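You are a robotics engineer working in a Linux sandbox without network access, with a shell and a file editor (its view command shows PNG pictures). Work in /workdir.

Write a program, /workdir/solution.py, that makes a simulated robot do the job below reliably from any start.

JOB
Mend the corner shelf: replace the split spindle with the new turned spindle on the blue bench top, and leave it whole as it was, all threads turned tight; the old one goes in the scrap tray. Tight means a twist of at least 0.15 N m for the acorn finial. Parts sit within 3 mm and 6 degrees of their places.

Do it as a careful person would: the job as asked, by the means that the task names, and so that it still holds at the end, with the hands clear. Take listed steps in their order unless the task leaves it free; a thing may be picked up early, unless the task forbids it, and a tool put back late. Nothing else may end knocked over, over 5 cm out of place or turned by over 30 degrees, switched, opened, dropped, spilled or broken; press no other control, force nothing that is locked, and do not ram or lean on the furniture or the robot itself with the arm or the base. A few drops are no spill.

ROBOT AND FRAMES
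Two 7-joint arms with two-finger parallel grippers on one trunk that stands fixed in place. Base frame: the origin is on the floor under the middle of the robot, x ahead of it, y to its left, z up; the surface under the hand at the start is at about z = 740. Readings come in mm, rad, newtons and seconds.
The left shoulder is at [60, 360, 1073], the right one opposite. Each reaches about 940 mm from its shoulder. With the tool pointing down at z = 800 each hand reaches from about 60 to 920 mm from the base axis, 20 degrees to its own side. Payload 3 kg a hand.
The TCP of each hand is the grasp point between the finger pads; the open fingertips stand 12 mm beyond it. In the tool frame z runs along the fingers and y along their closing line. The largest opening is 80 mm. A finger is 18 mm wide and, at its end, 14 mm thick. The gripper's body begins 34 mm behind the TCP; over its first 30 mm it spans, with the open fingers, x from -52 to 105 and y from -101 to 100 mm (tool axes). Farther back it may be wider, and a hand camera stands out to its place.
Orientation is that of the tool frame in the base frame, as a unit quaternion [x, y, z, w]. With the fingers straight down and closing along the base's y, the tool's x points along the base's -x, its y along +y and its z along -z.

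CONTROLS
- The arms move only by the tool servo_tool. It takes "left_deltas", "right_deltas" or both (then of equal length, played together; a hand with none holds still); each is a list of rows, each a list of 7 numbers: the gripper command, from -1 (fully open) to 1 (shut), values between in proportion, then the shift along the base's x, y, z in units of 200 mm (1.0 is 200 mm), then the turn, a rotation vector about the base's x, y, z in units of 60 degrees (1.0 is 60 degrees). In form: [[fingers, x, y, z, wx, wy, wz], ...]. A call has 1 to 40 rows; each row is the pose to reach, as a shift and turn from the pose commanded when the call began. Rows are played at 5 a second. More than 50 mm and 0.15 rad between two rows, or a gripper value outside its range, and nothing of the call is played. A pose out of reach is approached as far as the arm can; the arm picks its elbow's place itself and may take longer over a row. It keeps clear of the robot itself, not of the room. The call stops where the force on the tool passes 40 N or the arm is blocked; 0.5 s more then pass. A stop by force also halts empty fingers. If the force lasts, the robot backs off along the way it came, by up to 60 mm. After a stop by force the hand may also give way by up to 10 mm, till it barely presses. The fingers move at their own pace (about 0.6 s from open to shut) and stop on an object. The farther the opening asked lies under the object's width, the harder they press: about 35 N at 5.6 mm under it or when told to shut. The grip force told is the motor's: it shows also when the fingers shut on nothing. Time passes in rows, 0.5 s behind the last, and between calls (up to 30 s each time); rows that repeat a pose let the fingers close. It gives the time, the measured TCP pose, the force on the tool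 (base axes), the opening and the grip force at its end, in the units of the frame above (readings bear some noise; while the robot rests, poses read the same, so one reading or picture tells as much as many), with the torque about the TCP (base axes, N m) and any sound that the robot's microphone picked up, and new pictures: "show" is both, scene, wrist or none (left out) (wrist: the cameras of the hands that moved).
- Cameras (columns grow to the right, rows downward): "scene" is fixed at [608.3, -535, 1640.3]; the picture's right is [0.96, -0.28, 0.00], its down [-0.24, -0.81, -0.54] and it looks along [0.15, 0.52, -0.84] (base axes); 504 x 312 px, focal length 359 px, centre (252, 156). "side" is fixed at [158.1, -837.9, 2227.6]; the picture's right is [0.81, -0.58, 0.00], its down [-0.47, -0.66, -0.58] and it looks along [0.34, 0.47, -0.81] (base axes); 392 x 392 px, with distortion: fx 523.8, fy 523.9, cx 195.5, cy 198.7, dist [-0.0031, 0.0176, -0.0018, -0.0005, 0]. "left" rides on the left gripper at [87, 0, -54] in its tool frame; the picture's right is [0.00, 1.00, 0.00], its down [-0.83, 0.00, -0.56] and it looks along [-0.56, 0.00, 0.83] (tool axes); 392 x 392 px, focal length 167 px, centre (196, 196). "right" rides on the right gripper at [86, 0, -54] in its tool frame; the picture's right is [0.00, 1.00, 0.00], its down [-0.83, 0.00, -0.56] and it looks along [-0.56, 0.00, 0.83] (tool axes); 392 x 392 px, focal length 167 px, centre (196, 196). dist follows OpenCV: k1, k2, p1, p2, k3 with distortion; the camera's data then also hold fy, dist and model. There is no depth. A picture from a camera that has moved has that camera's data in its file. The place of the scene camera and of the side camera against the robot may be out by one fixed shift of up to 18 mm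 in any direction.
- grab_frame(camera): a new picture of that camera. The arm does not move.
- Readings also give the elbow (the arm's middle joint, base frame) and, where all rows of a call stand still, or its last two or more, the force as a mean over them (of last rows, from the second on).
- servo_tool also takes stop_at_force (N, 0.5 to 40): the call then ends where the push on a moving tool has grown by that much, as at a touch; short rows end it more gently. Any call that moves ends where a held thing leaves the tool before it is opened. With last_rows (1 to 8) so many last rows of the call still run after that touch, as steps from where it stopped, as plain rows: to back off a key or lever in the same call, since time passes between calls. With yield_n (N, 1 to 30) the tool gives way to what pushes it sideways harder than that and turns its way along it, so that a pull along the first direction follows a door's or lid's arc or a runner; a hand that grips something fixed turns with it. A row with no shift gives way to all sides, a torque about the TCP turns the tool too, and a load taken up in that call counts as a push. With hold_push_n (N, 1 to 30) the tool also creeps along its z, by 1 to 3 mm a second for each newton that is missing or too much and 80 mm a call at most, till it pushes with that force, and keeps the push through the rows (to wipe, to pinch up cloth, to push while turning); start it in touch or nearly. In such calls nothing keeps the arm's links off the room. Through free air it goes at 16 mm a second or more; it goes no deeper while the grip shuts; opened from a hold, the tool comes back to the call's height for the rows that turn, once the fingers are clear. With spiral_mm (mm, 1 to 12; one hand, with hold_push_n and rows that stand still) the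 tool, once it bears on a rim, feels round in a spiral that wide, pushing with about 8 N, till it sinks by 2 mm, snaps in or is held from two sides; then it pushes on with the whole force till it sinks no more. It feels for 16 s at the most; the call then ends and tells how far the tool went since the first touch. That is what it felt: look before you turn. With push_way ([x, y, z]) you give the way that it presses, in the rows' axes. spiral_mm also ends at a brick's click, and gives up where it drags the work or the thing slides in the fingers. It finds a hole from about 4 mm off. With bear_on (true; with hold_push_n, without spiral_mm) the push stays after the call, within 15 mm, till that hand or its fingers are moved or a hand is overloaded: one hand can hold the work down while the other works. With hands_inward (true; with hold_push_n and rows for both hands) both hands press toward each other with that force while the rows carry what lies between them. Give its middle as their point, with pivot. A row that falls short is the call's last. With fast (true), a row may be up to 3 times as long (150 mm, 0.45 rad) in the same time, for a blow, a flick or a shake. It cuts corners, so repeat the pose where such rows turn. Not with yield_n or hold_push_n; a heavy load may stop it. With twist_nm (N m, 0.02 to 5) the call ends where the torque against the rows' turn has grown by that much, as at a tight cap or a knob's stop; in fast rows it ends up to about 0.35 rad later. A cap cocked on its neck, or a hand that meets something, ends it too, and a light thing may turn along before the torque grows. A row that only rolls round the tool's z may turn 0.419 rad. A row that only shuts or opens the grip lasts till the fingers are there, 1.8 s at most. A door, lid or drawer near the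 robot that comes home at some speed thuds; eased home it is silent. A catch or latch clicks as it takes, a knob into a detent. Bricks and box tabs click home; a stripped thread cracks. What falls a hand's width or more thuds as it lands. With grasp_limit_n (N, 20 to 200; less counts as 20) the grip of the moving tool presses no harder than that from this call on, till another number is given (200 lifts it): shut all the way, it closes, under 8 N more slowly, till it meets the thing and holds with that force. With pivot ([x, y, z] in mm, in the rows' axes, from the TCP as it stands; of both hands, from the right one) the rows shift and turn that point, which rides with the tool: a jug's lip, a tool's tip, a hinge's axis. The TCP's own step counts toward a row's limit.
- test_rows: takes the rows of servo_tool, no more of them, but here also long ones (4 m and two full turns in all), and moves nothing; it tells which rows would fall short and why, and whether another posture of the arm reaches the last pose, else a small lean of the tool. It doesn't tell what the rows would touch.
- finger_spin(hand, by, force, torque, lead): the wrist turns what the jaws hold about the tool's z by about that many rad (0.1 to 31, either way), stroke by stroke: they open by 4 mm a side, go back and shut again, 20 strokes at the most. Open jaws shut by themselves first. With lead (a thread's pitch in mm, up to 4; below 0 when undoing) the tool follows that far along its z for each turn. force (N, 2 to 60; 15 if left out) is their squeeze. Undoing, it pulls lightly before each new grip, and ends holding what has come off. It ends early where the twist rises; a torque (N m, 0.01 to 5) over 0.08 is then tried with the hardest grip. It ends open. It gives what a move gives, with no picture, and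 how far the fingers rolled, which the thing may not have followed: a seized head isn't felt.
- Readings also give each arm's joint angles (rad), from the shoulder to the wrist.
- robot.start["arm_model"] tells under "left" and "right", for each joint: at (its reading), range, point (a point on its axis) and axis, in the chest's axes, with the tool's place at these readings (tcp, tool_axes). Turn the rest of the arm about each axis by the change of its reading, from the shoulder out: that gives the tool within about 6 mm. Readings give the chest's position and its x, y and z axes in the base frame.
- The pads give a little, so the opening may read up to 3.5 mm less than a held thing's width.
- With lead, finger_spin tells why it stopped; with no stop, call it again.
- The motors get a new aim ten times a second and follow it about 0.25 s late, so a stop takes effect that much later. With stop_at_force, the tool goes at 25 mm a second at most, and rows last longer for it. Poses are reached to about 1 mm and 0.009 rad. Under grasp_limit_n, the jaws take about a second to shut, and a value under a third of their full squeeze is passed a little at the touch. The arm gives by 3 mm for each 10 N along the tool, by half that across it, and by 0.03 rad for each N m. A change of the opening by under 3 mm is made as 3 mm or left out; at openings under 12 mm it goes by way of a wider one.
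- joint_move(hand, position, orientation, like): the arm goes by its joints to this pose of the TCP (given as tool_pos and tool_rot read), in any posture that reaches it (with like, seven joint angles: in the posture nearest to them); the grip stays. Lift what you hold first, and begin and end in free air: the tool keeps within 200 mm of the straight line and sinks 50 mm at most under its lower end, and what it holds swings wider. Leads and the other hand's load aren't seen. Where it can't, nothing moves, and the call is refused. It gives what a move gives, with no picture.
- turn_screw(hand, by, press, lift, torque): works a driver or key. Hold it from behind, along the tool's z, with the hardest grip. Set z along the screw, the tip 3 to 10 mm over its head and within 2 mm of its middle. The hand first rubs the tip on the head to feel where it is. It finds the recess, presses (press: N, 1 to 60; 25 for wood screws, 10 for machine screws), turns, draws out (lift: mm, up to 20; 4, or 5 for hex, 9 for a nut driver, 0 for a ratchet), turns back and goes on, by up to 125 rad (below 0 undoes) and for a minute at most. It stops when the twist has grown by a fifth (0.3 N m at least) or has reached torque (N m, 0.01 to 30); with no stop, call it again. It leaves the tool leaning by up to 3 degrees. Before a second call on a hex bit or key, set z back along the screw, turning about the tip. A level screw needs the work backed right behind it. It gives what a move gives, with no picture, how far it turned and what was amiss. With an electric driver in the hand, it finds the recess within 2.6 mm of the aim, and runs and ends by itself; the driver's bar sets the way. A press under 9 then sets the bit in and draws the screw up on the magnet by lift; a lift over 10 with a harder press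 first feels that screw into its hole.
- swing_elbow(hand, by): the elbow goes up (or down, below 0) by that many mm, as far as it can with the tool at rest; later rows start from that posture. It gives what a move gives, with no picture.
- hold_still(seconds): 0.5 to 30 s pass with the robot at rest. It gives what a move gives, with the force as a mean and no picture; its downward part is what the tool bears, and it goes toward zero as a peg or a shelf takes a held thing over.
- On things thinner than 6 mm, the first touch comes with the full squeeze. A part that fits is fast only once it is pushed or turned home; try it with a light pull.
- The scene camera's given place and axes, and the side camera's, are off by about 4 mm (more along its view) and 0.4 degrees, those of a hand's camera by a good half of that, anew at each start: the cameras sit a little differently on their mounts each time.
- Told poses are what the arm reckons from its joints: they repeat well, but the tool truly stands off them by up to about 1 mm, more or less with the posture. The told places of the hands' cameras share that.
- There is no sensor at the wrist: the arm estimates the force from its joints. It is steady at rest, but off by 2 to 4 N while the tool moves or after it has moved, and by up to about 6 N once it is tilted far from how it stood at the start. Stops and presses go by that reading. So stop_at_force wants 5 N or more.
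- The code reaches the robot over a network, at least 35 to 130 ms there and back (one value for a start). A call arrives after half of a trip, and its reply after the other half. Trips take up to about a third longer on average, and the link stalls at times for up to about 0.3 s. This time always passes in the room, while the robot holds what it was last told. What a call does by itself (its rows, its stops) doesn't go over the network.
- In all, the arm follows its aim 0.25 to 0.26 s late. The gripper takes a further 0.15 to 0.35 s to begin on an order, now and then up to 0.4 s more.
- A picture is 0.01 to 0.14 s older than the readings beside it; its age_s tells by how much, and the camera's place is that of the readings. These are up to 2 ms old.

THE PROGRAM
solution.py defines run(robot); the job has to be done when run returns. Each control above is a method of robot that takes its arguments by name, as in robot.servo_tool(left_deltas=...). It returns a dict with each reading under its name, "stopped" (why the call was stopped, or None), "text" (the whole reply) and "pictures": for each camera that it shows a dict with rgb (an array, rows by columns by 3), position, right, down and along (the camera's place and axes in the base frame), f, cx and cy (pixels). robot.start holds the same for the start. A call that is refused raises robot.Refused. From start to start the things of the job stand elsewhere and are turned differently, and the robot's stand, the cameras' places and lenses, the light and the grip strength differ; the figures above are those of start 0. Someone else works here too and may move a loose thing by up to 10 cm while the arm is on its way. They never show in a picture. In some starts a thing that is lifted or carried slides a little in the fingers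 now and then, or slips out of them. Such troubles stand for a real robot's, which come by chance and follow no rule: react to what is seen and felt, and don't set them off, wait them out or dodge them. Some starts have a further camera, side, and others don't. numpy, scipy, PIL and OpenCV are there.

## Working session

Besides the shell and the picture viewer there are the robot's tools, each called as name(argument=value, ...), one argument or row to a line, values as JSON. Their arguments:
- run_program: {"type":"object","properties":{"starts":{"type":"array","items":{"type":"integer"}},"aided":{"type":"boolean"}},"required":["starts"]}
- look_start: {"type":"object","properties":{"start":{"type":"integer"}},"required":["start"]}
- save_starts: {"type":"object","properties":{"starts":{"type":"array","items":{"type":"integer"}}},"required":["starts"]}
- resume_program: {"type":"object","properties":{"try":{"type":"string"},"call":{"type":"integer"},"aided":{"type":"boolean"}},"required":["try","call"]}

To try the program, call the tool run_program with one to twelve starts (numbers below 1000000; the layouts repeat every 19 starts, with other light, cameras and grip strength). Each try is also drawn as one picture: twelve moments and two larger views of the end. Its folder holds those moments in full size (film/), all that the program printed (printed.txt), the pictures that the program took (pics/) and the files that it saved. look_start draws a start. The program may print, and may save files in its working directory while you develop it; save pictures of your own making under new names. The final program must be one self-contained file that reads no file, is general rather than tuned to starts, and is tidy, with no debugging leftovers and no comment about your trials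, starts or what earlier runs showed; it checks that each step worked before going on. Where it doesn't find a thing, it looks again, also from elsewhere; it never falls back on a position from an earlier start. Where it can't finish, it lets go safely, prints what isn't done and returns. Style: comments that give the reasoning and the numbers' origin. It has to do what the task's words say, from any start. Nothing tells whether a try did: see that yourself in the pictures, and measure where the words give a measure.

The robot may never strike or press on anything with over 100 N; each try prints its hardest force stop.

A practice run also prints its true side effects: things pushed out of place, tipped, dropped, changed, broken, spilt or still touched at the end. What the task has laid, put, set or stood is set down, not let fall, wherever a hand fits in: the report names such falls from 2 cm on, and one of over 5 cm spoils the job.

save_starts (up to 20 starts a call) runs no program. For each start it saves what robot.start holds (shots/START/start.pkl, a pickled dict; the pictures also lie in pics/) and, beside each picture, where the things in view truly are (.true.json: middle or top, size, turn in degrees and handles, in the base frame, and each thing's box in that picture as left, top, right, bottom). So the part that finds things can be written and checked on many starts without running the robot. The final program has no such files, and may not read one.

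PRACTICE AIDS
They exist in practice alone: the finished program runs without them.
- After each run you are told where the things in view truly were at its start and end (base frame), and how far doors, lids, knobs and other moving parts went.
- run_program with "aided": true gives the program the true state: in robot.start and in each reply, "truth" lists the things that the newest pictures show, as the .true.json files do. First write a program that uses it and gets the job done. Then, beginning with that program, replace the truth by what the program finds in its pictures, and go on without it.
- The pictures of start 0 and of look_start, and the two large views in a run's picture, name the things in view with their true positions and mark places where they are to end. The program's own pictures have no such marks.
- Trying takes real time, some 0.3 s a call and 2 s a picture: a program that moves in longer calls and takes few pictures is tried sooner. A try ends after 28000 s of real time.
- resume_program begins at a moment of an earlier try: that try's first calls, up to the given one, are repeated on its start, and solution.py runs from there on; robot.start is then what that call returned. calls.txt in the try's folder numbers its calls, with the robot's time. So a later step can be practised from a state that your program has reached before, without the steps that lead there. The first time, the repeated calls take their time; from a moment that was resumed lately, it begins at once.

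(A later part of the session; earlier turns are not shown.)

```bash
cd /workdir && ls && wc -l src/* && cat src/d_job.py
```

```text
__pycache__
build.sh
data
dev.py
dimfit.py
dims.py
drill.py
drill2.py
ds.py
dv.py
ed.py
fv.py
hv.py
mend.py
mkdev.sh
mont.py
pics
runs
seed.txt
seg.sh
sg.sh
shots
slips.py
solution.py
src
src_v1
start0
stress.py
summ.py
t1.py
t10.py
t11.py
t12.py
t13.py
t14.py
t15.py
t16.py
t17.py
t18.py
t19.py
t2.py
t20.py
t3.py
t4.py
t5.py
t6.py
t7.py
t8.py
t9.py
tail.py
truth.py
vd.py
vt.py
  198 src/a_models.py
  338 src/b_vision.py
  205 src/c_hand.py
  769 src/d_job.py
 1510 total
# ------------------------------------------------------------------- the job
YAWS = np.radians(np.arange(0, 360, 10))
TIPPING = -0.82             # the lean at which the back of the hand all but touches the bench
STOOPING = 0.55             # the lean at which its camera does
LAYING = -0.61              # the lean at which its back clears the tray's rim
CELL = 5.0
XS, YS = np.arange(150, 1100, CELL), np.arange(-900, 600, CELL)
# Spots to look at that between them show all the bench in reach.
OUTLOOKS = list(np.array([(620, -150), (620, 200), (500, -480), (400, -150), (780, -400)]))
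SCRAP, SLIDE_BACK = "put the split spindle in the tray", "leave the shelf where it stood"


def on_chart(cells, points):
    return map_coordinates(cells, [(points[..., 0] - XS[0]) / CELL, (points[..., 1] - YS[0]) / CELL], order=0, mode="nearest")


def largest_patch(cells):
    _, labels = cv2.connectedComponents(cells.astype(np.uint8), connectivity=4)
    return (labels == np.bincount(labels[cells > 0], minlength=1).argmax()).astype(np.uint8)


def outline_of(cells, gap):
    return spaced(cv2.convexHull(np.argwhere(cells))[:, 0] * CELL + [XS[0], YS[0]], gap)[0]


def distance(points, spots):
    """The least distance in plan."""
    return cKDTree(points[:, :2]).query(spots)[0].min()


def low_hold(part, spine, along, yaw, lean):
    """A hold on a fallen part, with the fingers' lowest corner 2 mm over what it lies on."""
    _, width, height, rounding = part.core
    depth = rounding + width * abs(spine[2, 1]) + height * abs(spine[2, 2])
    return raised(tool_pose(moved(spine, (along, 0, 0)), yaw, lean), 12 * np.cos(lean) + 9 * abs(np.sin(lean)) + 2 - depth)


def holds(part, frame):
    """The holds to carry a part that stands at frame, or else to bring it a step nearer to standing.

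    A lying part is taken by its neck with the hand leaning far back; leaning forward then stands it on
    its foot. A rail that was stood on end so is taken again from its top side and laid down the same way.
    """
    spine = frame @ part.spine
    if not isinstance(part, Rail):
        if frame[2, 2] > 0.9:
            return [tool_pose(moved(frame, (0, 0, part.hold)), yaw) for yaw in YAWS]
    elif frame[2, 2] > 0.9:         # 6 mm off its middle, the camera sees a stud hole
        return [frame @ pose(yaw=yaw) @ tool_pose((-6, 0, part.hold), 0) for yaw in (0, np.pi)]
    elif spine[2, 0] > 0.9:
        return [spine @ low_hold(part, pose(), part.neck, 0, TIPPING)]
    return [low_hold(part, spine, part.neck, heading(spine[:, 0]), TIPPING)]


def makeshift_holds(part):
    """Any holds that get a part out of a tight spot."""
    spine = part.pose @ part.spine
    yaws = [heading(spine[:, 0]) + yaw for yaw in YAWS
            if abs(np.cos(yaw)) > 0.9 or abs(spine[2, 0]) > 0.7 or isinstance(part, Finial)]
    stations = np.linspace(-1, 1, part.neck // 4 | 1) * part.neck * 1.35
    grips = list(itertools.product(stations, yaws))
    if isinstance(part, Spindle):
        grips += [(0, heading(spine[:, 0]) + yaw) for yaw in (-np.pi / 2, np.pi / 2)]
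    return [low_hold(part, spine, *grip, lean) for grip in grips for lean in (0, -0.4, 0.4, -0.75)]


def opening_for(part, tool):
    """A part that is taken by its ends needs the fingers wider apart."""
    across = abs(tool[:3, 1] @ (part.pose @ part.spine)[:3, 0])
    return min(80, max(part.width + PLAY, (across > 0.5) * 2 * (part.core[0] * across + part.core[3] + 8)))


class Job:
    def __init__(self, robot):
        self.robot, self.hand, self.idle = robot, Hand(robot, "right"), Hand(robot, "left")
        self.shelf, self.block, self.tray = Thing("shelf", BOARD), Thing("block", BLOCK), Thing("tray", TRAY)
        self.spindles = [Spindle("spindle", SPINDLE, self.shelf, pose(*xy, BOARD_TOP - TENON)) for xy in SOCKETS]
        self.new, self.old = Spindle("new spindle", SPINDLE, self.block, BLOCK_HOLES[0]), None
        self.new.fitted = False
        self.rails = [Rail("lower rail", LOWER_RAIL, self.shelf, pose(SPAN / 2, 0, RAIL_SEAT)),
                      Rail("upper rail", UPPER_RAIL, self.shelf, pose(0, SPAN / 2, RAIL_SEAT, np.pi / 2))]
        self.finials = [Finial(f"{name} finial", FINIAL, self.shelf, pose(*xy, RAIL_TOP))
                        for name, xy in zip(("first", "corner", "third"), POSTS)]
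        self.things = [self.shelf, self.block, self.tray, self.new] + self.spindles + self.rails + self.finials
        self.bare = np.full((len(XS), len(YS)), -1)     # 1 for bare bench, 0 for anything else, -1 where unseen
        self.room = np.zeros(self.bare.shape)           # how far it is to anything but bare bench
        self.leaflet = self.rim = NO_POINTS
        self.blocked = []                               # poses that the hand couldn't get down to
        self.dragged = np.zeros(2)

    # ---- knowing where things are
    def scene(self, root):
        """The pieces of a thing and its parts, in its own frame, and all other pieces in the room's."""
        body = root.shape + [piece for t in self.things if t.base is root for piece in placed(t.shape, t.place)]
        others = [t for t in self.things if root not in (t, t.root)]
        held = pieces_of(t for t in others if t.base is self.hand)
        return body, pieces_of(t for t in others if t.base is not self.hand) + [(HIDDEN, points) for _, points in held]

    def obstacles(self, but=()):
        standing = pieces_of(t for t in self.things if t.base is not self.hand and t not in but)
        face = NO_POINTS if self.shelf in but else moved(self.shelf.pose, BOARD_FACE)
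        return np.vstack([points_of(standing), face, self.leaflet, self.rim])

    def look_from(self, tool):
        """A picture from that pose, or from as near to it as the arm's reach and the leaflet allow."""
        tool = self.hand.nearest(tool)
        sheet = self.leaflet[self.leaflet[:, 2] > tool[2, 3]]
        for _ in range(20):
            if distance(sheet, [tool[:2, 3]]) < 125:
                tool = self.hand.nearest(pose(-10) @ tool)
        self.travel(self.aloft(tool))
        return self.hand.look()

    def look_down(self, spot, height, turn=0.0):
        """A picture with a spot of the bench in its middle; the camera sits 87 mm back and looks 29 degrees ahead."""
        yaw = heading(spot - self.hand.shoulder[:2]) + turn
        return self.look_from(pose(*spot, BENCH, yaw) @ tool_pose((87 - 0.55 * (height + 54), 0, height), 0))

    def seek(self, thing):
        """Look for the shelf, the block or the tray from high up: where it last was, then all over the bench."""
        body, others = self.scene(thing)
        spots = [] if thing.place is None else [middle(placed(body, thing.place))]
        for turn, spot in itertools.product((0, 0.8), spots + OUTLOOKS):
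            for _ in range(2):          # a find at the picture's side is checked in the middle of another
                picture = self.look_down(spot, 400, turn)
                place, match = search(body, picture, spot, others)
                if match < 0.45:
                    break
                aimed, spot = spot, middle(placed(body, place))
                if np.linalg.norm(spot - aimed) < 80:
                    thing.place = place
                    return picture
        raise Failed(f"the {thing.name} can't be found")

    def ground(self):
        """A function that gives the height under which no points can lie: the bench's, the board's or, past the rim, any."""
        heights = np.full(self.bare.shape, 1e4)
        for points, height in ((self.rim, BENCH), (moved(self.shelf.pose, BOARD_FACE), BENCH + BOARD_TOP)):
            cells = np.round((points[:, 1::-1] - [YS[0], XS[0]]) / CELL).astype(np.int32)
            cv2.fillConvexPoly(heights, cv2.convexHull(cells), height)
        return partial(on_chart, cv2.erode(heights, np.ones((3, 3), np.uint8)))

    def look_round(self, spot, height):
        """Pictures of a spot from four sides. What falls may shift other things, so those near it are placed afresh."""
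        turns = np.radians([-90, 0, 90, 180])[::1 if self.hand.polar(self.hand.pose)[3] < 0 else -1]
        pictures = [self.look_down(spot, height, turn) for turn in turns]
        for thing in self.things:
            if not thing.base and not thing.lost and np.linalg.norm(middle(pieces_of([thing])) - spot) < 250:
                body, others = self.scene(thing)
                place, match = fit(body, thing.pose, pictures, others)
                if match > 0.7:
                    thing.place = place
        for picture in pictures:
            self.chart(picture)
        return pictures

    def find(self, part):
        """Hunt for a part: closely round where it last was, then from high up, then all over the bench."""
        part.lose("is lost")
        self.hand.go(self.aloft(self.hand.pose), 25)
        self.hand.fingers(80)
        berths = [(self.shelf, part.seat)] + [(self.block, hole) for hole in BLOCK_HOLES if isinstance(part, Spindle)]
        last = (part.pose @ part.spine)[:2, 3]
        for spot, height in [(last, 150)] + [(spot, 330) for spot in [last] + OUTLOOKS]:
            place = part.pose
            for _ in range(3):
                place, match = hunt(part, self.look_round(spot, height), spot, height, self.scene(part)[1], self.ground(),
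                                    [place] + [base.pose @ berth for base, berth in berths])
                if match < 0.45:
                    break
                aimed, spot = spot, (place @ part.spine)[:2, 3]
                if height == 150 and np.linalg.norm(spot - aimed) < 70:
                    part.place, part.lost = place, False
                    for base, berth in berths:      # it may have dropped straight back in
                        off = inv(base.pose @ berth) @ place
                        if np.linalg.norm(off[:3, 3] * [1, 1, 0.3]) < 3 and off[2, 2] > 0.995:
                            part.base, part.place = base, berth if off[2, 3] < 2 else berth @ off
                    return
                height = 150
        raise Failed(f"the {part.name} can't be found")

    def chart(self, picture):
        """Note where the picture shows bare bench, and so where its rim, 35 mm high, runs.

        What known things cover counts as bare till it is seen: they are kept track of.
        """
        known = cv2.dilate(picture.draw(pieces_of(self.things)), np.ones((9, 9), np.uint8))
        covered = picture.from_above(known, XS, YS, BENCH) > 0
        bench = picture.from_above(cv2.medianBlur(picture.bench, 5), XS, YS, BENCH, unseen=-100)
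        self.bare[covered & (self.bare < 0)] = 1
        self.bare = np.where(covered | (bench < 0), self.bare, bench > 0.5)
        top = largest_patch(self.bare > 0)      # the floor beyond the rim has the same colour
        self.room = CELL * cv2.distanceTransform(top, cv2.DIST_L2, 5)
        self.rim = np.array([(x, y, BENCH + z) for x, y in outline_of(top, 10) for z in (15, 35)])

    def survey(self):
        self.idle.retire()
        pictures = [self.seek(thing) for thing in (self.shelf, self.tray, self.block)]
        pictures.append(self.look_down(np.array([440, -440]), 400))
        for picture in pictures:
            self.chart(picture)
        # The instruction leaflet stands behind the work, 270 mm high, and leans back by 20 degrees.
        paper = sum(p.from_above(p.paper * (p.draw(pieces_of(self.things)) == 0), XS, YS, BENCH) for p in pictures[:3])
        paper = cv2.morphologyEx((paper > 0.5).astype(np.uint8), cv2.MORPH_OPEN, np.ones((3, 3), np.uint8))
        if paper.any():
            self.leaflet = np.array([(x + 0.36 * z, y, BENCH + z)
                                     for x, y in outline_of(largest_patch(paper), 15) for z in range(0, 280, 20)])

    def measure_shelf(self, calibrate=False):
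        """Look at both rows from both sides. Such views can also show where the camera truly sits on the hand."""
        hand = self.hand
        views = [((SPAN / 2, 30, 152), -np.pi / 2), ((30, SPAN / 2, 152), np.pi),
                 ((SPAN / 2, 10, 170), np.pi / 2), ((10, SPAN / 2, 170), 0)]
        views = sorted((self.shelf.pose @ tool_pose(*view) for view in views), key=lambda view: hand.polar(view)[3],
                       reverse=bool(hand.polar(hand.pose)[3] > 0))
        self.put_away()
        hand.go(self.aloft(hand.pose), 25)
        hand.fingers(80)
        pictures = [self.look_from(view) for view in views]
        body, others = self.scene(self.shelf)
        mount = hand.mount.copy()
        place, match = fit(body, self.shelf.pose, pictures, others, calibrate=calibrate)
        if match < 0.7:
            hand.mount[:] = mount
            self.seek(self.shelf)
            raise Failed("the views of the shelf don't agree")
        self.shelf.place = place
        return pictures

    def find_split(self):
        self.make_room()
        pictures = self.measure_shelf(calibrate=True)
        above = pieces_of(self.rails + self.finials)
        marks = [max(blemish(picture, spindle.pose, above) or 0 for picture in pictures) for spindle in self.spindles]
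        if max(marks) < 1.2 * sorted(marks)[-2]:
            raise Failed("no spindle stands out as split")
        self.old = self.spindles.pop(np.argmax(marks))
        self.old.name, self.new.seat = "split spindle", self.old.seat
        self.spindles.append(self.new)

    def check_load(self, picture):
        """Measure how the load sits in the fingers, as it may have slid; gives the match."""
        hand, part = self.hand, self.hand.load
        others = self.scene(part)[1]
        x, _, z, _ = (part.place @ part.spine)[:, 0]
        axes = hand.pose @ pose(pitch=np.arctan2(x, z))     # z along the part, y from pad to pad
        rail = isinstance(part, Rail)
        freedom = np.array([2, 1, 2, 0.005, 0.05, 0] if rail else [0.3, 1, 2, 0, 0.015, 0])
        found, match = fit(part.shape, part.pose, [picture], others, freedom / 2, axes, reaches=(4, 4, 3, 2.5))
        if match < 0.8:
            for along, down in itertools.product((-4, 0, 4) if rail else [0], range(-4, 13, 2)):
                start = raised(axes @ pose(z=along) @ inv(axes) @ part.pose, -down)
                other, better = fit(part.shape, start, [picture], others, freedom, axes)
                better -= 0.02 * gap(other @ part.spine, part.pose @ part.spine)    # a slide needs good evidence
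                if better > match:
                    found, match = other, better
        if match > 0.55:
< truncated lines 317-527 >
...n()
            spots = (tool for tool in self.free_spots(lean) if easy(tool) and any(map(easy, holds(part, tool @ part.place))))
            target = self.best(itertools.islice(spots, 8), part.width + PLAY)
            self.travel(self.aloft(target))
            picture = hand.look()
            self.chart(picture)
            if any(np.allclose(target, spot) for spot in self.free_spots(lean)):
                self.check_load(picture)
                target = tool_pose(target[:3, 3], yaw_of(target), self.resting_lean())
                return self.set_down(raised(target, BENCH - points_of(placed(part.shape, target @ part.place))[:, 2].min()))
        raise Failed(f"there is no free spot for the {part.name}")

    def set_down(self, target):
        """Lower the load till it touches, and let go."""
        hand, part = self.hand, self.hand.load
        hand.go(raised(target, 12), 20)
        if hand.feel_down(target[2, 3] - 1.5, 2) > target[2, 3] + 7:
            raise Failed(f"something is in the way of the {part.name}")
        hand.let_go()
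        part.place = raised(part.place, BENCH - points_of(pieces_of([part]))[:, 2].min())

    def insert(self, base, seat, depth):
        """Lower a spindle into its socket, or a rail over its studs and tenons; these guide it for depth mm."""
        hand, part = self.hand, self.hand.load

        def plan():
            frame = base.pose @ seat
            frames = [frame] if isinstance(part, Rail) else [pose(*frame[:3, 3], yaw) for yaw in YAWS]
            return self.best([f @ inv(part.place) for f in frames], part.width + PLAY)
        for tries in range(3):
            target = self.approach(base, plan, depth + 8, placed(SOCKET * isinstance(part, Spindle), seat))
            hand.settle(raised(target, depth + 8))
            if tries:
                hand.go(raised(target, depth + 1), 3)
                hand.wiggle(depth / 4 + 1)
            if hand.feel_down(target[2, 3] - 2, 2.5) < target[2, 3] + depth / 2:
                hand.let_go()
                part.base, part.place = base, seat
                return
            hand.go(raised(hand.pose, target[2, 3] + depth + 8 - hand.pose[2, 3]), 5)
        raise Failed(f"the {part.name} doesn't go home")

    def put_away(self):
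        """A spindle stands only in a hole: one of the block's or, at a pinch, its own socket."""
        part = self.hand.load
        holes = [hole for hole in BLOCK_HOLES if all(t.place is not hole for t in self.things)]
        if isinstance(part, Spindle) and part.place[2, 2] < -0.55 and holes:
            self.insert(self.block, holes[0], TENON)
        elif isinstance(part, Spindle) and -0.98 < part.place[2, 2] < -0.55:
            self.insert(self.shelf, part.seat, TENON)
        elif part:
            self.park()

    def fetch(self, part):
        """Get a part into the hand, upright and in its usual hold. A fallen one is put down and taken anew till it is."""
        for _ in range(6):
            if self.hand.load is part and part.place[2, 2] < -0.98 and abs(part.place[0, 3]) < 15:
                return
            self.put_away()
            self.pick(part)
        raise Failed(f"the {part.name} can't be stood up")

    # ---- moving the whole shelf
    def make_room(self, avoid=None):
        """Slide the shelf, as little as will do, to where the hand can work on it, and 50 mm farther from any points."""
        def slack(shift):
            posts = moved(self.shelf.pose, [(*xy, 0) for xy in POSTS])[:, :2] + shift
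            reaches = np.linalg.norm(posts - self.hand.shoulder[:2], axis=1)
            slacks = [765 - reaches.max(), reaches.min() - 335, distance(sheet, posts) - 118]
            if avoid is not None:
                slacks.append(distance(avoid, outline + shift) - distance(avoid, outline) - 40)
            return min(slacks)
        # Turning a finial swings the camera round at 107 mm, 150 mm over the bench.
        sheet = self.leaflet[self.leaflet[:, 2] > BENCH + 130]
        outline = moved(self.shelf.pose, BOARD[0][1])[:, :2]
        if slack(np.zeros(2)) >= 0:
            return
        self.put_away()
        others = np.vstack([points_of(self.scene(self.shelf)[1]), self.leaflet])
        berth = min(20, distance(others, outline) - 1)
        for shift in sorted(itertools.product(range(-200, 201, 5), repeat=2), key=np.linalg.norm):
            if slack(shift) >= 10:
                swept = np.vstack([outline + share * np.array(shift) for share in np.linspace(0.2, 1, 5)])
                if distance(others, swept) >= berth and on_chart(self.room, swept).min() > 0:
                    return self.drag(np.array(shift, float))
        self.seek(self.shelf)
        raise Failed("there is no place to slide the shelf to")

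    def drag(self, shift):
        """Slide the shelf by a rail, held where the palm and the camera fit between the finials, or else by a post."""
        def plan():
            tools = [rail.pose @ pose(yaw=yaw) @ tool_pose((28, 0, rail.hold), 0)
                     for rail in self.rails if rail.base is self.shelf for yaw in (0, np.pi)]
            tools = tools or [self.shelf.pose @ tool_pose((*xy, RAIL_SEAT), yaw) for xy in POSTS for yaw in YAWS]
            return self.best([tool for tool in tools if hand.spare_reach(pose(*shift) @ tool) > 0], opening)
        hand, opening = self.hand, Rail.width + PLAY
        self.straddle(self.shelf, plan)
        if not hand.grip(22, Rail.width):
            raise Failed("the shelf isn't between the fingers")
        hand.go(pose(*shift) @ hand.pose, 6)
        self.shelf.place = pose(*shift) @ self.shelf.place
        self.dragged += shift
        hand.fingers(opening)

    def slide_back(self):
        if self.dragged.any():
            self.drag(-self.dragged)

    # ---- taking apart
    def wound(self, frame, way):
        """The hold on a finial that stands at frame, with the wrist wound back for a stroke that way."""
        distance, bearing, z, _, _ = self.hand.polar(raised(frame, Finial.hold))
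        return self.hand.from_polar(distance, bearing, z, -way * STROKE / 2, 0)

    def unscrew(self, finial):
        """Turn a finial up to its stud's tip, 1 mm to the turn; the thread lets go a turn before that."""
        hand = self.hand
        self.straddle(finial, lambda: self.wound(finial.pose, 1))
        hand.roll_to_end(1)
        if not hand.grip(finial.width, finial.width):
            raise finial.lose("isn't between the fingers")
        finial.fitted, rise = False, STROKE / (2 * np.pi)
        count = max(2, round((STUD_TOP - finial.place[2, 3]) / rise))
        for k in range(count):
            hand.stroke(1, 20 if k else 200, keep=k == count - 1)
            finial.place = raised(finial.place, rise)

    def covering(self, part):
        """The parts that hold a part on the shelf, topmost first."""
        stack = self.finials + self.rails[::-1] + [part]
        return [t for t in stack[:stack.index(part)] if t.base is self.shelf and not isinstance(part, Finial)]

    def take_off(self, part):
        for part in self.covering(part) * (part.base is self.shelf) + [part]:
            self.make_room()
            self.fetch(part)
            self.put_away()

    def in_tray(self, picture):
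        """Whether the picture shows wood on the tray's floor; a spindle covers 900 square mm."""
        floor = moved(self.tray.pose, [(x, y, 10) for x in range(-64, 65, 2) for y in range(-44, 45, 2)])
        return 4 * picture.read(picture.wood * ~picture.hidden, picture.project(floor)).sum() > 300

    def lay_in_tray(self):
        """The hand can't lean far in the tray, so the spindle's foot is set on its floor and the rest is laid over."""
        def plan():
            return self.best([pose(*self.tray.pose[:3, 3], yaw) @ tool_pose((x, 0, 33), 0, LAYING)
                              for yaw in YAWS for x in (16, 26)], Spindle.width + PLAY)
        hand = self.hand
        end = self.approach(self.tray, plan, 100)
        length = self.old.place[2, 3]
        foot = pose(*end[:2, 3], BENCH + 6, yaw_of(end)) @ pose(-np.sqrt(length ** 2 - 27 ** 2))
        arc = [foot @ tool_pose((length * np.sin(a), 0, length * np.cos(a)), 0, LAYING)
               for a in np.linspace(-LAYING, np.arccos(27 / length), 8)]
        hand.go(raised(arc[0], 8), 20)
        now = hand.pose
        hand.play([(0, (p - now)[:3, 3], (0, 0, 0)) for p in arc], grasp_limit_n=20, stop_at_force=15)
        hand.let_go()
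        hand.go(raised(hand.pose, 100), 25)
        if not self.in_tray(hand.look()):
            raise self.old.lose("doesn't show in the tray")

    def scrap(self):
        if not (self.old.lost and self.in_tray(self.look_down(self.tray.pose[:2, 3], 250))):
            self.make_room()
            self.fetch(self.old)
            self.lay_in_tray()
        self.things.remove(self.old)

    # ---- putting together
    def unfitted(self):
        return [part for part in self.spindles + self.rails + self.finials if not part.fitted]

    def put_on(self, part):
        for other in self.covering(part):
            self.take_off(other)
        self.make_room()
        if isinstance(part, Rail) and not part.lost:
            self.measure_shelf()
        if not (isinstance(part, Finial) and part.base is self.shelf):
            self.fetch(part)
        if part is not self.unfitted()[0]:      # others had to come off to get at it
            return self.put_away()
        if isinstance(part, Spindle):
            self.insert(self.shelf, part.seat, TENON)
        elif isinstance(part, Rail):
            self.seat_rail(part)
        else:
            self.screw_on(part)
        part.fitted = True

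    def seat_rail(self, rail):
        """Put a rail on, then press on it with the fingertips, whose height tells that it is home."""
        hand = self.hand
        self.insert(self.shelf, rail.seat, STUD_TOP - RAIL_SEAT)
        home = BENCH + RAIL_TOP + 12
        hand.go(raised(hand.pose, 26), 15)
        hand.fingers(0)
        if hand.feel_down(home - 3, 2) > home + 2.5:
            raise rail.lose("doesn't sit down on its posts")

    def screw_on(self, finial):
        def plan():
            seat = self.shelf.pose @ finial.seat
            tool = self.wound(seat, -1)
            return pose(*(seat - tool @ finial.place)[:3, 3]) @ tool
        hand = self.hand
        if finial.base is self.shelf:
            self.straddle(finial, lambda: self.wound(finial.pose, -1))
        else:
            # From any lower, the stud's tip would mirror the finial and be hard to see.
            target = self.approach(self.shelf, plan, 48, placed(STUD, finial.seat))
            hand.go(raised(target, 22), 10)
            hand.settle(raised(target, 22))
            hand.roll_to_end(-1)
            hand.feel_down(target[2, 3] + STUD_TOP - RAIL_TOP - 1.5, 2)
            hand.unload()
            finial.base, finial.place = self.shelf, finial.seat
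            # Six quick strokes stay half a turn short of the seat; the rest is felt for.
            for _ in range(6):
                hand.stroke(-1, 20)
        self.tighten(finial)
        finial.place = finial.seat
        self.check_seated(finial)

    def tighten(self, finial):
        """Turn till the wrist feels 0.2 N m. That reading is rough, so a nip follows, which adds 0.08 N m.

        The nip is kept short: pads that slip roll the finial, and the shelf with it, out of the fingers.
        """
        hand = self.hand
        if not hand.grip(finial.width, finial.width):
            raise finial.lose("isn't on its stud")
        spins = (hand.call("finger_spin", hand=hand.side, by=12, force=15, torque=0.2, lead=1) for _ in range(4))
        tight = "twist" in next(filter(None, spins), "")
        if tight:
            hand.fingers(0, 28)
            hand.play([(0, (0, 0, 0), (0, 0, -turn)) for turn in (0.05, 0.1, 0.15)])
        hand.fingers(finial.width + PLAY)
        if not tight:
            raise Failed(f"the {finial.name} doesn't get tight")

    def check_seated(self, finial):
        """A finial that is tight well over its rail has jammed, and comes off again."""
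        picture, others = self.hand.look(), self.scene(finial)[1]
        freedom = np.array([0.5, 0.5, 3, 0, 0, 0])
        found, match = max((fit(finial.shape, raised(finial.pose, height), [picture], others, freedom) for height in (0, 5)),
                           key=lambda find: find[1])
        height = (found - finial.pose)[2, 3]
        if match > 0.7 and height > 3:
            finial.place = raised(finial.seat, height)
            self.pick(finial)
            raise Failed(f"the {finial.name} jammed {height:.0f} mm over its seat")

    def inspect(self):
        """See that every part is in its place."""
        pictures = self.measure_shelf()
        for part in self.spindles + self.rails + self.finials:
            if fit(part.shape, part.pose, pictures, self.scene(part)[1], ON_BENCH / 8, reaches=(3, 2.5))[1] < 0.4:
                print(part.lose("is missing from the shelf"))

    def steps(self):
        yield "find the shelf, the new spindle and the tray", self.survey
        yield "tell which spindle is split", self.find_split
        while parts := self.covering(self.old):
            yield f"take off the {parts[0].name}", partial(self.take_off, parts[0])
        yield SCRAP, self.scrap
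        for _ in range(20):
            if parts := self.unfitted():
                yield f"fit the {parts[0].name}", partial(self.put_on, parts[0])
                if not self.unfitted():
                    yield "look the shelf over", self.inspect
        yield SLIDE_BACK, self.slide_back

    def attempt(self, what, step):
        """Each step starts from how things stand, so it can simply be tried again."""
        for _ in range(6):
            try:
                if not self.hand.load and not self.hand.opening:
                    self.hand.let_go()
                if abs(self.hand.reading("joint angles")[2]) > 1.2:     # the first and third joints have wound up
                    self.retire()
                step()
                return True
            except (Failed, self.robot.Refused) as trouble:
                print(f"Trying to {what}: {trouble}")
        return False

    def retire(self):
        self.travel(tool_pose((540, -360, 1140), 0))
        self.hand.retire()


def run(robot):
    job = Job(robot)
    failed = next((what for what, step in job.steps() if not job.attempt(what, step)), None)
    job.attempt("put down what the hand holds", job.put_away)
    job.attempt("clear the hand away", job.retire)
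    undone = [failed] * bool(failed) + [SCRAP] * (job.old in [None, *job.things])
    undone += [f"fit the {part.name}" for part in job.things if isinstance(part, Part) and not part.fitted and part is not job.old]
    undone += [SLIDE_BACK] * bool(job.dragged.any())
    print("Not done: " + "; ".join(dict.fromkeys(undone)) if undone else "The shelf is mended.")
```

```bash
cd /workdir && cat src/a_models.py src/c_hand.py
```

```text
"""Mend the corner shelf: swap its split spindle for the new one.

The spindles are caught between the board and two rails, which three acorn
finials clamp on the posts' studs. So the finials and the rails come off and
wait on the bench, the spindles change places, and all goes back in reverse.
The right hand does all of it. Things are found by matching measured shapes to
its camera's pictures, afresh before every grasp and every fitting. A part that
slips out of the fingers is hunted for, stood up again and taken anew.

Lengths are in mm and angles in rad. A pose is a 4 x 4 matrix.
"""
import itertools
from functools import partial

import cv2
import numpy as np
from numpy.linalg import inv
from scipy.ndimage import map_coordinates, maximum_filter1d
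from scipy.optimize import least_squares
from scipy.spatial import cKDTree
from scipy.spatial.transform import Rotation

# ---------------------------------------------------------------- the things
# Sizes are measured on close-up pictures. The shelf's frame lies on the bench
# under the corner post, x along the lower rail and y along the upper one.
BENCH = 740.0
SPAN = 197.0                # from post to post
BOARD_TOP = 20.0
RAIL_SEAT = 80.0            # the posts' shoulders
RAIL_TOP = 98.0
STUD_TOP = 105.0
TENON = 8.0                 # length of a spindle's round end
POSTS = [(0.0, SPAN), (0.0, 0.0), (SPAN, 0.0)]
SOCKETS = [(SPAN * k / 4, 0.0) for k in (1, 2, 3)] + [(0.0, SPAN * k / 4) for k in (1, 2, 3)]

RING = 20                   # points round a circle
NO_POINTS = np.zeros((0, 3))

# What a surface looks like; NOTHING is the bench, OTHER any thing but the one looked for.
NOTHING, DARK, STEEL, WOOD, PALE, RED, OTHER, HIDDEN = range(8)


class Failed(Exception):
    """A step did not work out."""


class NoRoom(Failed):
    """The hand can't get to where it is needed."""


def pose(x=0.0, y=0.0, z=0.0, yaw=0.0, pitch=0.0, roll=0.0):
    result = np.eye(4)
    result[:3, :3] = Rotation.from_euler("ZYX", [yaw, pitch, roll]).as_matrix()
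    result[:3, 3] = x, y, z
    return result


def moved(frame, points):
    return np.asarray(points, float) @ frame[:3, :3].T + frame[:3, 3]


def raised(frame, height):
    return pose(z=height) @ frame


def gap(a, b):
    return np.linalg.norm(a[:3, 3] - b[:3, 3])


def twist(a, b):
    return Rotation.from_matrix(a[:3, :3] @ b[:3, :3].T).magnitude()


def yaw_of(frame):
    return np.arctan2(-frame[0, 1], frame[1, 1])


def heading(vector):
    return np.arctan2(vector[1], vector[0])


def unit(vectors):
    return vectors / (np.linalg.norm(vectors, axis=-1, keepdims=True) + 1e-9)


def wrapped(angle):
    return (angle + np.pi) % (2 * np.pi) - np.pi


def prism(look, corners, low, high):
    """A convex piece: its look, and points some 10 mm apart along its edges."""
    corners = np.array(corners, float)
    rim = np.vstack([np.linspace(a, b, int(np.linalg.norm(b - a) / 10) + 1, endpoint=False)
                     for a, b in zip(corners, np.roll(corners, -1, axis=0))])
    return look, np.array([(x, y, z) for z in (low, high) for x, y in rim])


def box(look, x0, x1, half_width, low, high):
    return prism(look, [(x0, -half_width), (x1, -half_width), (x1, half_width), (x0, half_width)], low, high)


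def turned(look, *sections):
    """The convex pieces of a lathe-turned thing; a section lists (height, radius)."""
    angles = np.linspace(0, 2 * np.pi, RING, endpoint=False)
    return [(look, np.array([(r * np.cos(a), r * np.sin(a), z) for z, r in section for a in angles]))
            for section in sections]


def placed(shape, frame):
    return [(look, moved(frame, points)) for look, points in shape]


def drilled(x0, x1, low, high, x):
    """A length of rail with a stud hole at x."""
    return [box(WOOD, x0, x1, 12, low, high)] + placed(HOLE, pose(x, 0, high)) + placed(HOLE, pose(x, 0, low, 0, np.pi))


FINIAL = turned(DARK, [(0, 10.2), (2.5, 10.2), (7.5, 7.7)], [(7.5, 7.7), (13.5, 12.6), (25, 12.6), (38, 1.7)])
SPINDLE = turned(WOOD, [(0, 2.5), (1.5, 4), (8, 4)], [(8, 7), (12, 7), (16, 5)],
                 [(16, 5), (30, 7.5), (46, 7.5), (60, 5)],
                 [(60, 5), (64, 7), (68, 7)], [(68, 4), (74.5, 4), (76, 2.5)])
POST = (turned(WOOD, [(20, 11), (29, 11), (34, 8)], [(34, 8), (50, 11), (66, 8)], [(66, 8), (71, 11), (80, 11)])
        + turned(STEEL, [(RAIL_SEAT, 3), (89, 3)], [(89, 3), (RAIL_TOP, 3)], [(RAIL_TOP, 3), (STUD_TOP, 3)]))
ARC = [(240 * np.cos(a) - 18, 240 * np.sin(a) - 18) for a in np.linspace(0, np.pi / 2, 40)]
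BOARD = [prism(WOOD, [(-18, -18)] + ARC, 0, BOARD_TOP)] + [p for xy in POSTS for p in placed(POST, pose(*xy))]
BOARD_FACE = [(x - 18, y - 18, BOARD_TOP) for x in range(0, 240, 12) for y in range(0, 240, 12) if np.hypot(x, y) < 240]
# What a finial and a spindle are aimed at, in the frames of their seats.
STUD = turned(STEEL, [(0, 3), (6, 3), (7, 2)])
SOCKET = turned(DARK, [(TENON, 4.2)])
# A rail's frame lies on its underside, midway between its stud holes, with the half lap at -x.
HOLE = turned(DARK, [(0, 3.6)])
MORTISES = [p for k in (-1, 0, 1) for p in placed(turned(DARK, [(0, 4.2)]), pose(SPAN * k / 4, pitch=np.pi))]
LOWER_RAIL = drilled(-86.5, 114.5, 0, 18, SPAN / 2) + drilled(-110.5, -86.5, 0, 9, -SPAN / 2) + MORTISES
UPPER_RAIL = drilled(-86.5, 114.5, 0, 18, SPAN / 2) + drilled(-110.5, -86.5, 9, 18, -SPAN / 2) + MORTISES
# The block that holds the new spindle, about that spindle.
BLOCK = [box(PALE, -35, 85, 25, 0, 19)]
BLOCK_HOLES = [pose(z=11), pose(50, z=11)]
TRAY = [box(RED, -75, 75, 55, 0, 35)]


class Thing:
    """Something on the bench, or else on a base: another thing or the hand. Its place is told from there."""

    def __init__(self, name, shape, base=None, place=None):
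        self.name, self.shape, self.base, self.place, self.lost = name, shape, base, place, False

    @property
    def pose(self):
        return self.base.pose @ self.place if self.base else self.place

    @property
    def root(self):
        return self.base if isinstance(self.base, Thing) else self


class Part(Thing):
    """A thing that gets carried.

    The fingers take it hold mm over its foot, where it is width mm thick. Its spine is a frame
    in its middle with x along it, from foot to head; lying, it is taken neck mm along that. Its core
    is a rounded box that outlines it roughly: half the length, width and height, and the rounding.
    """

    def __init__(self, name, shape, shelf, seat):
        super().__init__(name, shape, shelf, seat)
        self.seat, self.fitted = seat, True

    def lose(self, how):
        self.base, self.place, self.lost, self.fitted = None, self.pose, True, False
        return Failed(f"the {self.name} {how}")


class Finial(Part):
    hold, width, spine, neck, core = 19.5, 25, pose(z=19, pitch=-np.pi / 2), 0, (6.5, 0, 0, 12)


class Spindle(Part):
    hold, width, spine, neck, core = 56, 15, pose(z=38, pitch=-np.pi / 2), 10, (26, 0, 0, 7)


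class Rail(Part):
    hold, width, spine, neck, core = 16, 24, pose(2, 0, 9, np.pi), 77, (112, 12, 9, 0)


def pieces_of(things):
    return [piece for thing in things if thing.root.place is not None and not thing.lost
            for piece in placed(thing.shape, thing.pose)]


def points_of(pieces):
    return np.vstack([NO_POINTS] + [points for _, points in pieces])


def middle(pieces):
    points = points_of(pieces)
    return (points.min(0) + points.max(0))[:2] / 2


# -------------------------------------------------------------------- moving
ROLL_ROW = 0.415            # a row that only rolls may turn 0.419
STROKE = 5.39               # 13 such rows; the wrist's whole range is 5.72
PLAY = 22                   # how much wider than a thing the fingers open for it


def tool_pose(point, yaw, lean=0.0):
    """Fingers down, the camera looking along yaw; a lean above 0 lowers the camera's side."""
    return pose(*point, yaw, np.pi - lean)


class Hand:
    """One arm. Every move is asked for from the measured pose, so repeating it corrects it."""

    def __init__(self, robot, side):
        self.robot, self.side, self.reply = robot, side, robot.start
        mirror = 1 if side == "right" else -1
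        self.shoulder = np.array([60, -360 * mirror, 1073.0])
        self.mid_roll = 0.785 * mirror      # the yaw off the arm's direction with the wrist mid-range
        self.mount = np.zeros(6)
        self.opening = 80.0
        self.load = None

    def reading(self, name):
        return self.reply[f"{self.side}_{name}"]

    @property
    def pose(self):
        result = pose(*self.reading("tool_pos"))
        result[:3, :3] = Rotation.from_quat(self.reading("tool_rot")).as_matrix()
        return result

    def look(self):
        shot = self.robot.grab_frame(camera=self.side)["pictures"][self.side]
        return Picture(shot, self.pose, self.reading("grip_width"), self.mount)

    def polar(self, tool):
        """Distance, bearing, height, wrist roll and lean: paths straight in these stay within reach."""
        x, y, _ = tool[:3, 3] - self.shoulder
        bearing = np.arctan2(y, x)
        return np.array([np.hypot(x, y), bearing, tool[2, 3], wrapped(yaw_of(tool) - bearing - self.mid_roll),
                         np.arctan2(-tool[2, 0], -tool[2, 2])])

    def from_polar(self, distance, bearing, z, roll, lean):
        x, y = self.shoulder[:2] + distance * np.array([np.cos(bearing), np.sin(bearing)])
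        return tool_pose((x, y, z), bearing + self.mid_roll + roll, lean)

    def nearest(self, tool):
        """The nearest pose in easy reach, for looking."""
        far = np.sqrt(760 ** 2 - (tool[2, 3] + 210 - self.shoulder[2]) ** 2)
        return self.from_polar(*np.clip(self.polar(tool), [350, -2, 0, -2.6, -1], [far, 2, 2000, 2.6, 1]))

    def stretch(self, tool):
        """From shoulder to wrist, 719 mm at most. By the arm's model, the wrist is 207 mm behind the TCP, 88 mm off."""
        x, y, z = moved(inv(tool), self.shoulder)
        return np.hypot(np.hypot(x, y) - 88, z + 207)

    def within(self, tool, stretch):
        """The pose, drawn in towards the shoulder till it takes no more than that stretch."""
        for _ in range(3):
            tool = self.from_polar(*self.polar(tool) - [max(0, self.stretch(tool) - stretch), 0, 0, 0, 0])
        return tool

    def spare_reach(self, tool):
        """How far a pose is from the arm's limits; a hundredth of a radian of roll counts as 1 mm."""
        _, _, _, roll, lean = self.polar(tool)
        folded = np.hypot(*(moved(tool, (0, 0, -207)) - self.shoulder)[:2])
        return min(708 - self.stretch(tool), folded - 310, 100 * (2.8 - roll), 100 * (roll + 2.8 - 1.8 * max(lean, 0)))

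    def call(self, control, **arguments):
        self.reply = getattr(self.robot, control)(**arguments)
        if self.load and self.reading("grip_width") < 5:
            raise self.unload().lose("slipped out of the fingers")
        return self.reply["stopped"]

    def play(self, rows, **options):
        """Play rows of (opening, shift, turn); tells whether they were stopped."""
        deltas = [[1 - opening / 40, *(np.array(shift) / 200).tolist(), *(np.array(turn) / np.radians(60)).tolist()]
                  for opening, shift, turn in rows]
        self.opening = rows[-1][0]
        return self.call("servo_tool", **{f"{self.side}_deltas": deltas}, **options)

    def fingers(self, opening, squeeze=200):
        self.play([(opening, (0, 0, 0), (0, 0, 0))], grasp_limit_n=squeeze)

    def move(self, target, step):
        """Head for a pose, step mm to a row, for at most half a turn."""
        now = self.pose
        start, end = self.polar(now), self.polar(target)
        change = end - start
        length = np.linalg.norm(change[:3] * [1, max(start[0], end[0]), 1])
        count = int(max(length / step, (abs(change[1] + change[3]) + abs(change[4])) / 0.135)) + 1
        limit = max(700, self.stretch(now), self.stretch(target))
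        for count in itertools.count(count):
            path = [self.within(self.from_polar(*p), limit) for p in np.linspace(start, end, count + 1)[1:]] + [target]
            if max(map(gap, [now] + path, path)) < 48:
                break
        if self.play([(self.opening, (p - now)[:3, 3], Rotation.from_matrix((p @ inv(now))[:3, :3]).as_rotvec())
                      for p in path[:22]]):
            raise Failed(f"the {self.side} hand was stopped on its way to {np.round(target[:3, 3])}")

    def go(self, target, step=40.0):
        """Go to a pose through what should be free air."""
        for _ in range(6):
            if gap(self.pose, target) < 2.5 and twist(self.pose, target) < 0.03:
                return
            self.move(target, step)
        raise Failed(f"the {self.side} hand can't get to {np.round(target[:3, 3])}")

    def retire(self):
        """Go to rest by the joints, which unwinds them, and first ahead of the shoulder, so the elbow doesn't swing out."""
        for x, z in ((540, 1140), (370, 1200)):
            if self.call("joint_move", hand=self.side, position=[x, self.shoulder[1], z], orientation=[0, 1, 0, 0],
                         like=[0, -0.5, 0, 2.3, 0, 1.2, 0]):
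                raise Failed(f"the {self.side} arm can't get to its rest")

    def settle(self, target):
        """Close the last millimetre, which the joints' friction leaves."""
        for _ in range(3):
            if np.hypot(*(self.pose - target)[:2, 3]) > 0.3 or twist(self.pose, target) > 0.005:
                self.move(target, 5)

    def feel_down(self, z, step=5.0):
        """Sink to a height or till something is touched; gives the height reached.

        The force reading wanders by a few newtons, so a stop counts only if a second try gets no deeper.
        """
        for _ in range(4):
            before = self.pose[2, 3]
            count = min(39, int(abs(before - z) / step) + 1)
            rows = [(self.opening, (0, 0, dz), (0, 0, 0)) for dz in np.linspace(0, z - before, count + 1)[1:]]
            stopped = self.play(rows, stop_at_force=6)
            if not stopped or self.pose[2, 3] < z + 4 or before - self.pose[2, 3] < 1:
                break
        return self.pose[2, 3]

    def wiggle(self, sink):
        """Sink slowly, circling and swivelling, so that each hole that is up to 3 mm off passes over its pin."""
        rows = [(0, (2 * np.cos(0.8 * k), 2 * np.sin(0.8 * k), -sink * k / 39), (0, 0, 0.015 * np.sin(0.35 * k)))
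                for k in range(39)]
        self.play(rows + [(0, (0, 0, -sink), (0, 0, 0))], stop_at_force=20)

    def roll_to_end(self, way):
        """Wind the wrist back so that a whole stroke is free; way is 1 for anticlockwise from above."""
        by = self.reading("joint angles")[6] * np.sign(self.mid_roll) + self.mid_roll - way * STROKE / 2
        turns = np.linspace(0, by, int(abs(by) / ROLL_ROW) + 2)[1:]
        self.play([(self.opening, (0, 0, 0), (0, 0, turn)) for turn in turns])

    def stroke(self, way, squeeze, keep=False):
        """Grip, turn by a stroke while following the 1 mm thread, and unless keep, let go and wind back."""
        rise = way * STROKE / (2 * np.pi)
        shares = np.linspace(0, 1, 14)
        rows = [(0, (0, 0, rise * s), (0, 0, way * STROKE * s)) for s in [*shares, 1]]
        if not keep:
            rows += [(36, (0, 0, rise), (0, 0, way * STROKE * s)) for s in shares[::-1]]
        if self.play(rows, grasp_limit_n=squeeze):
            raise Failed("a finial can't be turned")

    def grip(self, least, most):
        """Shut the fingers; tells whether they hold something that thick. The pads give by up to 3.5 mm."""
        opening = self.opening
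        self.fingers(0)
        if least - 4 < self.reading("grip_width") < most + 2:
            return True
        self.fingers(max(opening, least + 10))
        return False

    def take(self, part):
        """Grip a part and count it as the load. The jaws square and centre it."""
        spine = inv(self.pose) @ part.pose @ part.spine
        along, side, up = spine[:3, :3].T
        if isinstance(part, Rail):
            face, least = (side, 24) if abs(side[1]) > abs(up[1]) else (up, 18)
        else:
            face, least = unit([0, 1, 0] - along[1] * along), part.width
        # A fallen part may be caught askew, by a thin place or by its ends.
        if not (self.grip(least, least) if part.base else self.grip(9, 76)):
            raise part.lose("isn't between the fingers")
        pivot = pose(*spine[:3, 3] - (spine[:3, 3] @ along) * along)
        square = np.cross(face * np.sign(face[1]), (0, 1, 0)) * (self.reading("grip_width") < least + 2)
        square = unit(square) * np.arcsin(min(1, np.linalg.norm(square)))
        part.place = pivot @ nudge(np.r_[0, -pivot[1, 3], 0, square]) @ inv(pivot) @ spine @ inv(part.spine)
        self.load, part.base, part.fitted = part, self, False

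    def unload(self):
        part, self.load = self.load, None
        part.base, part.place = None, part.pose
        return part

    def let_go(self):
        if self.load:
            self.unload()
        self.fingers(min(80, self.reading("grip_width") + PLAY))


def clearance(tool, opening, points):
    """The least distance between points and the hand, as boxes measured on the other hand's pictures of it."""
    inner, outer = opening / 2, opening / 2 + 19
    boxes = np.array([[(-10, inner, -36), (10, outer, 12)], [(-10, -outer, -36), (10, -inner, 12)],     # fingers
                      [(-21, -102, -60), (21, 102, -36)], [(-32, -102, -150), (32, 102, -60)],          # palm
                      [(-54, -17, -100), (106, 17, -45)], [(-50, -50, -260), (50, 50, -100)]])          # camera, wrist
    local = moved(inv(tool), points)[:, None]
    return np.linalg.norm(np.maximum(0, np.maximum(boxes[:, 0] - local, local - boxes[:, 1])), axis=2).min(initial=100)
```

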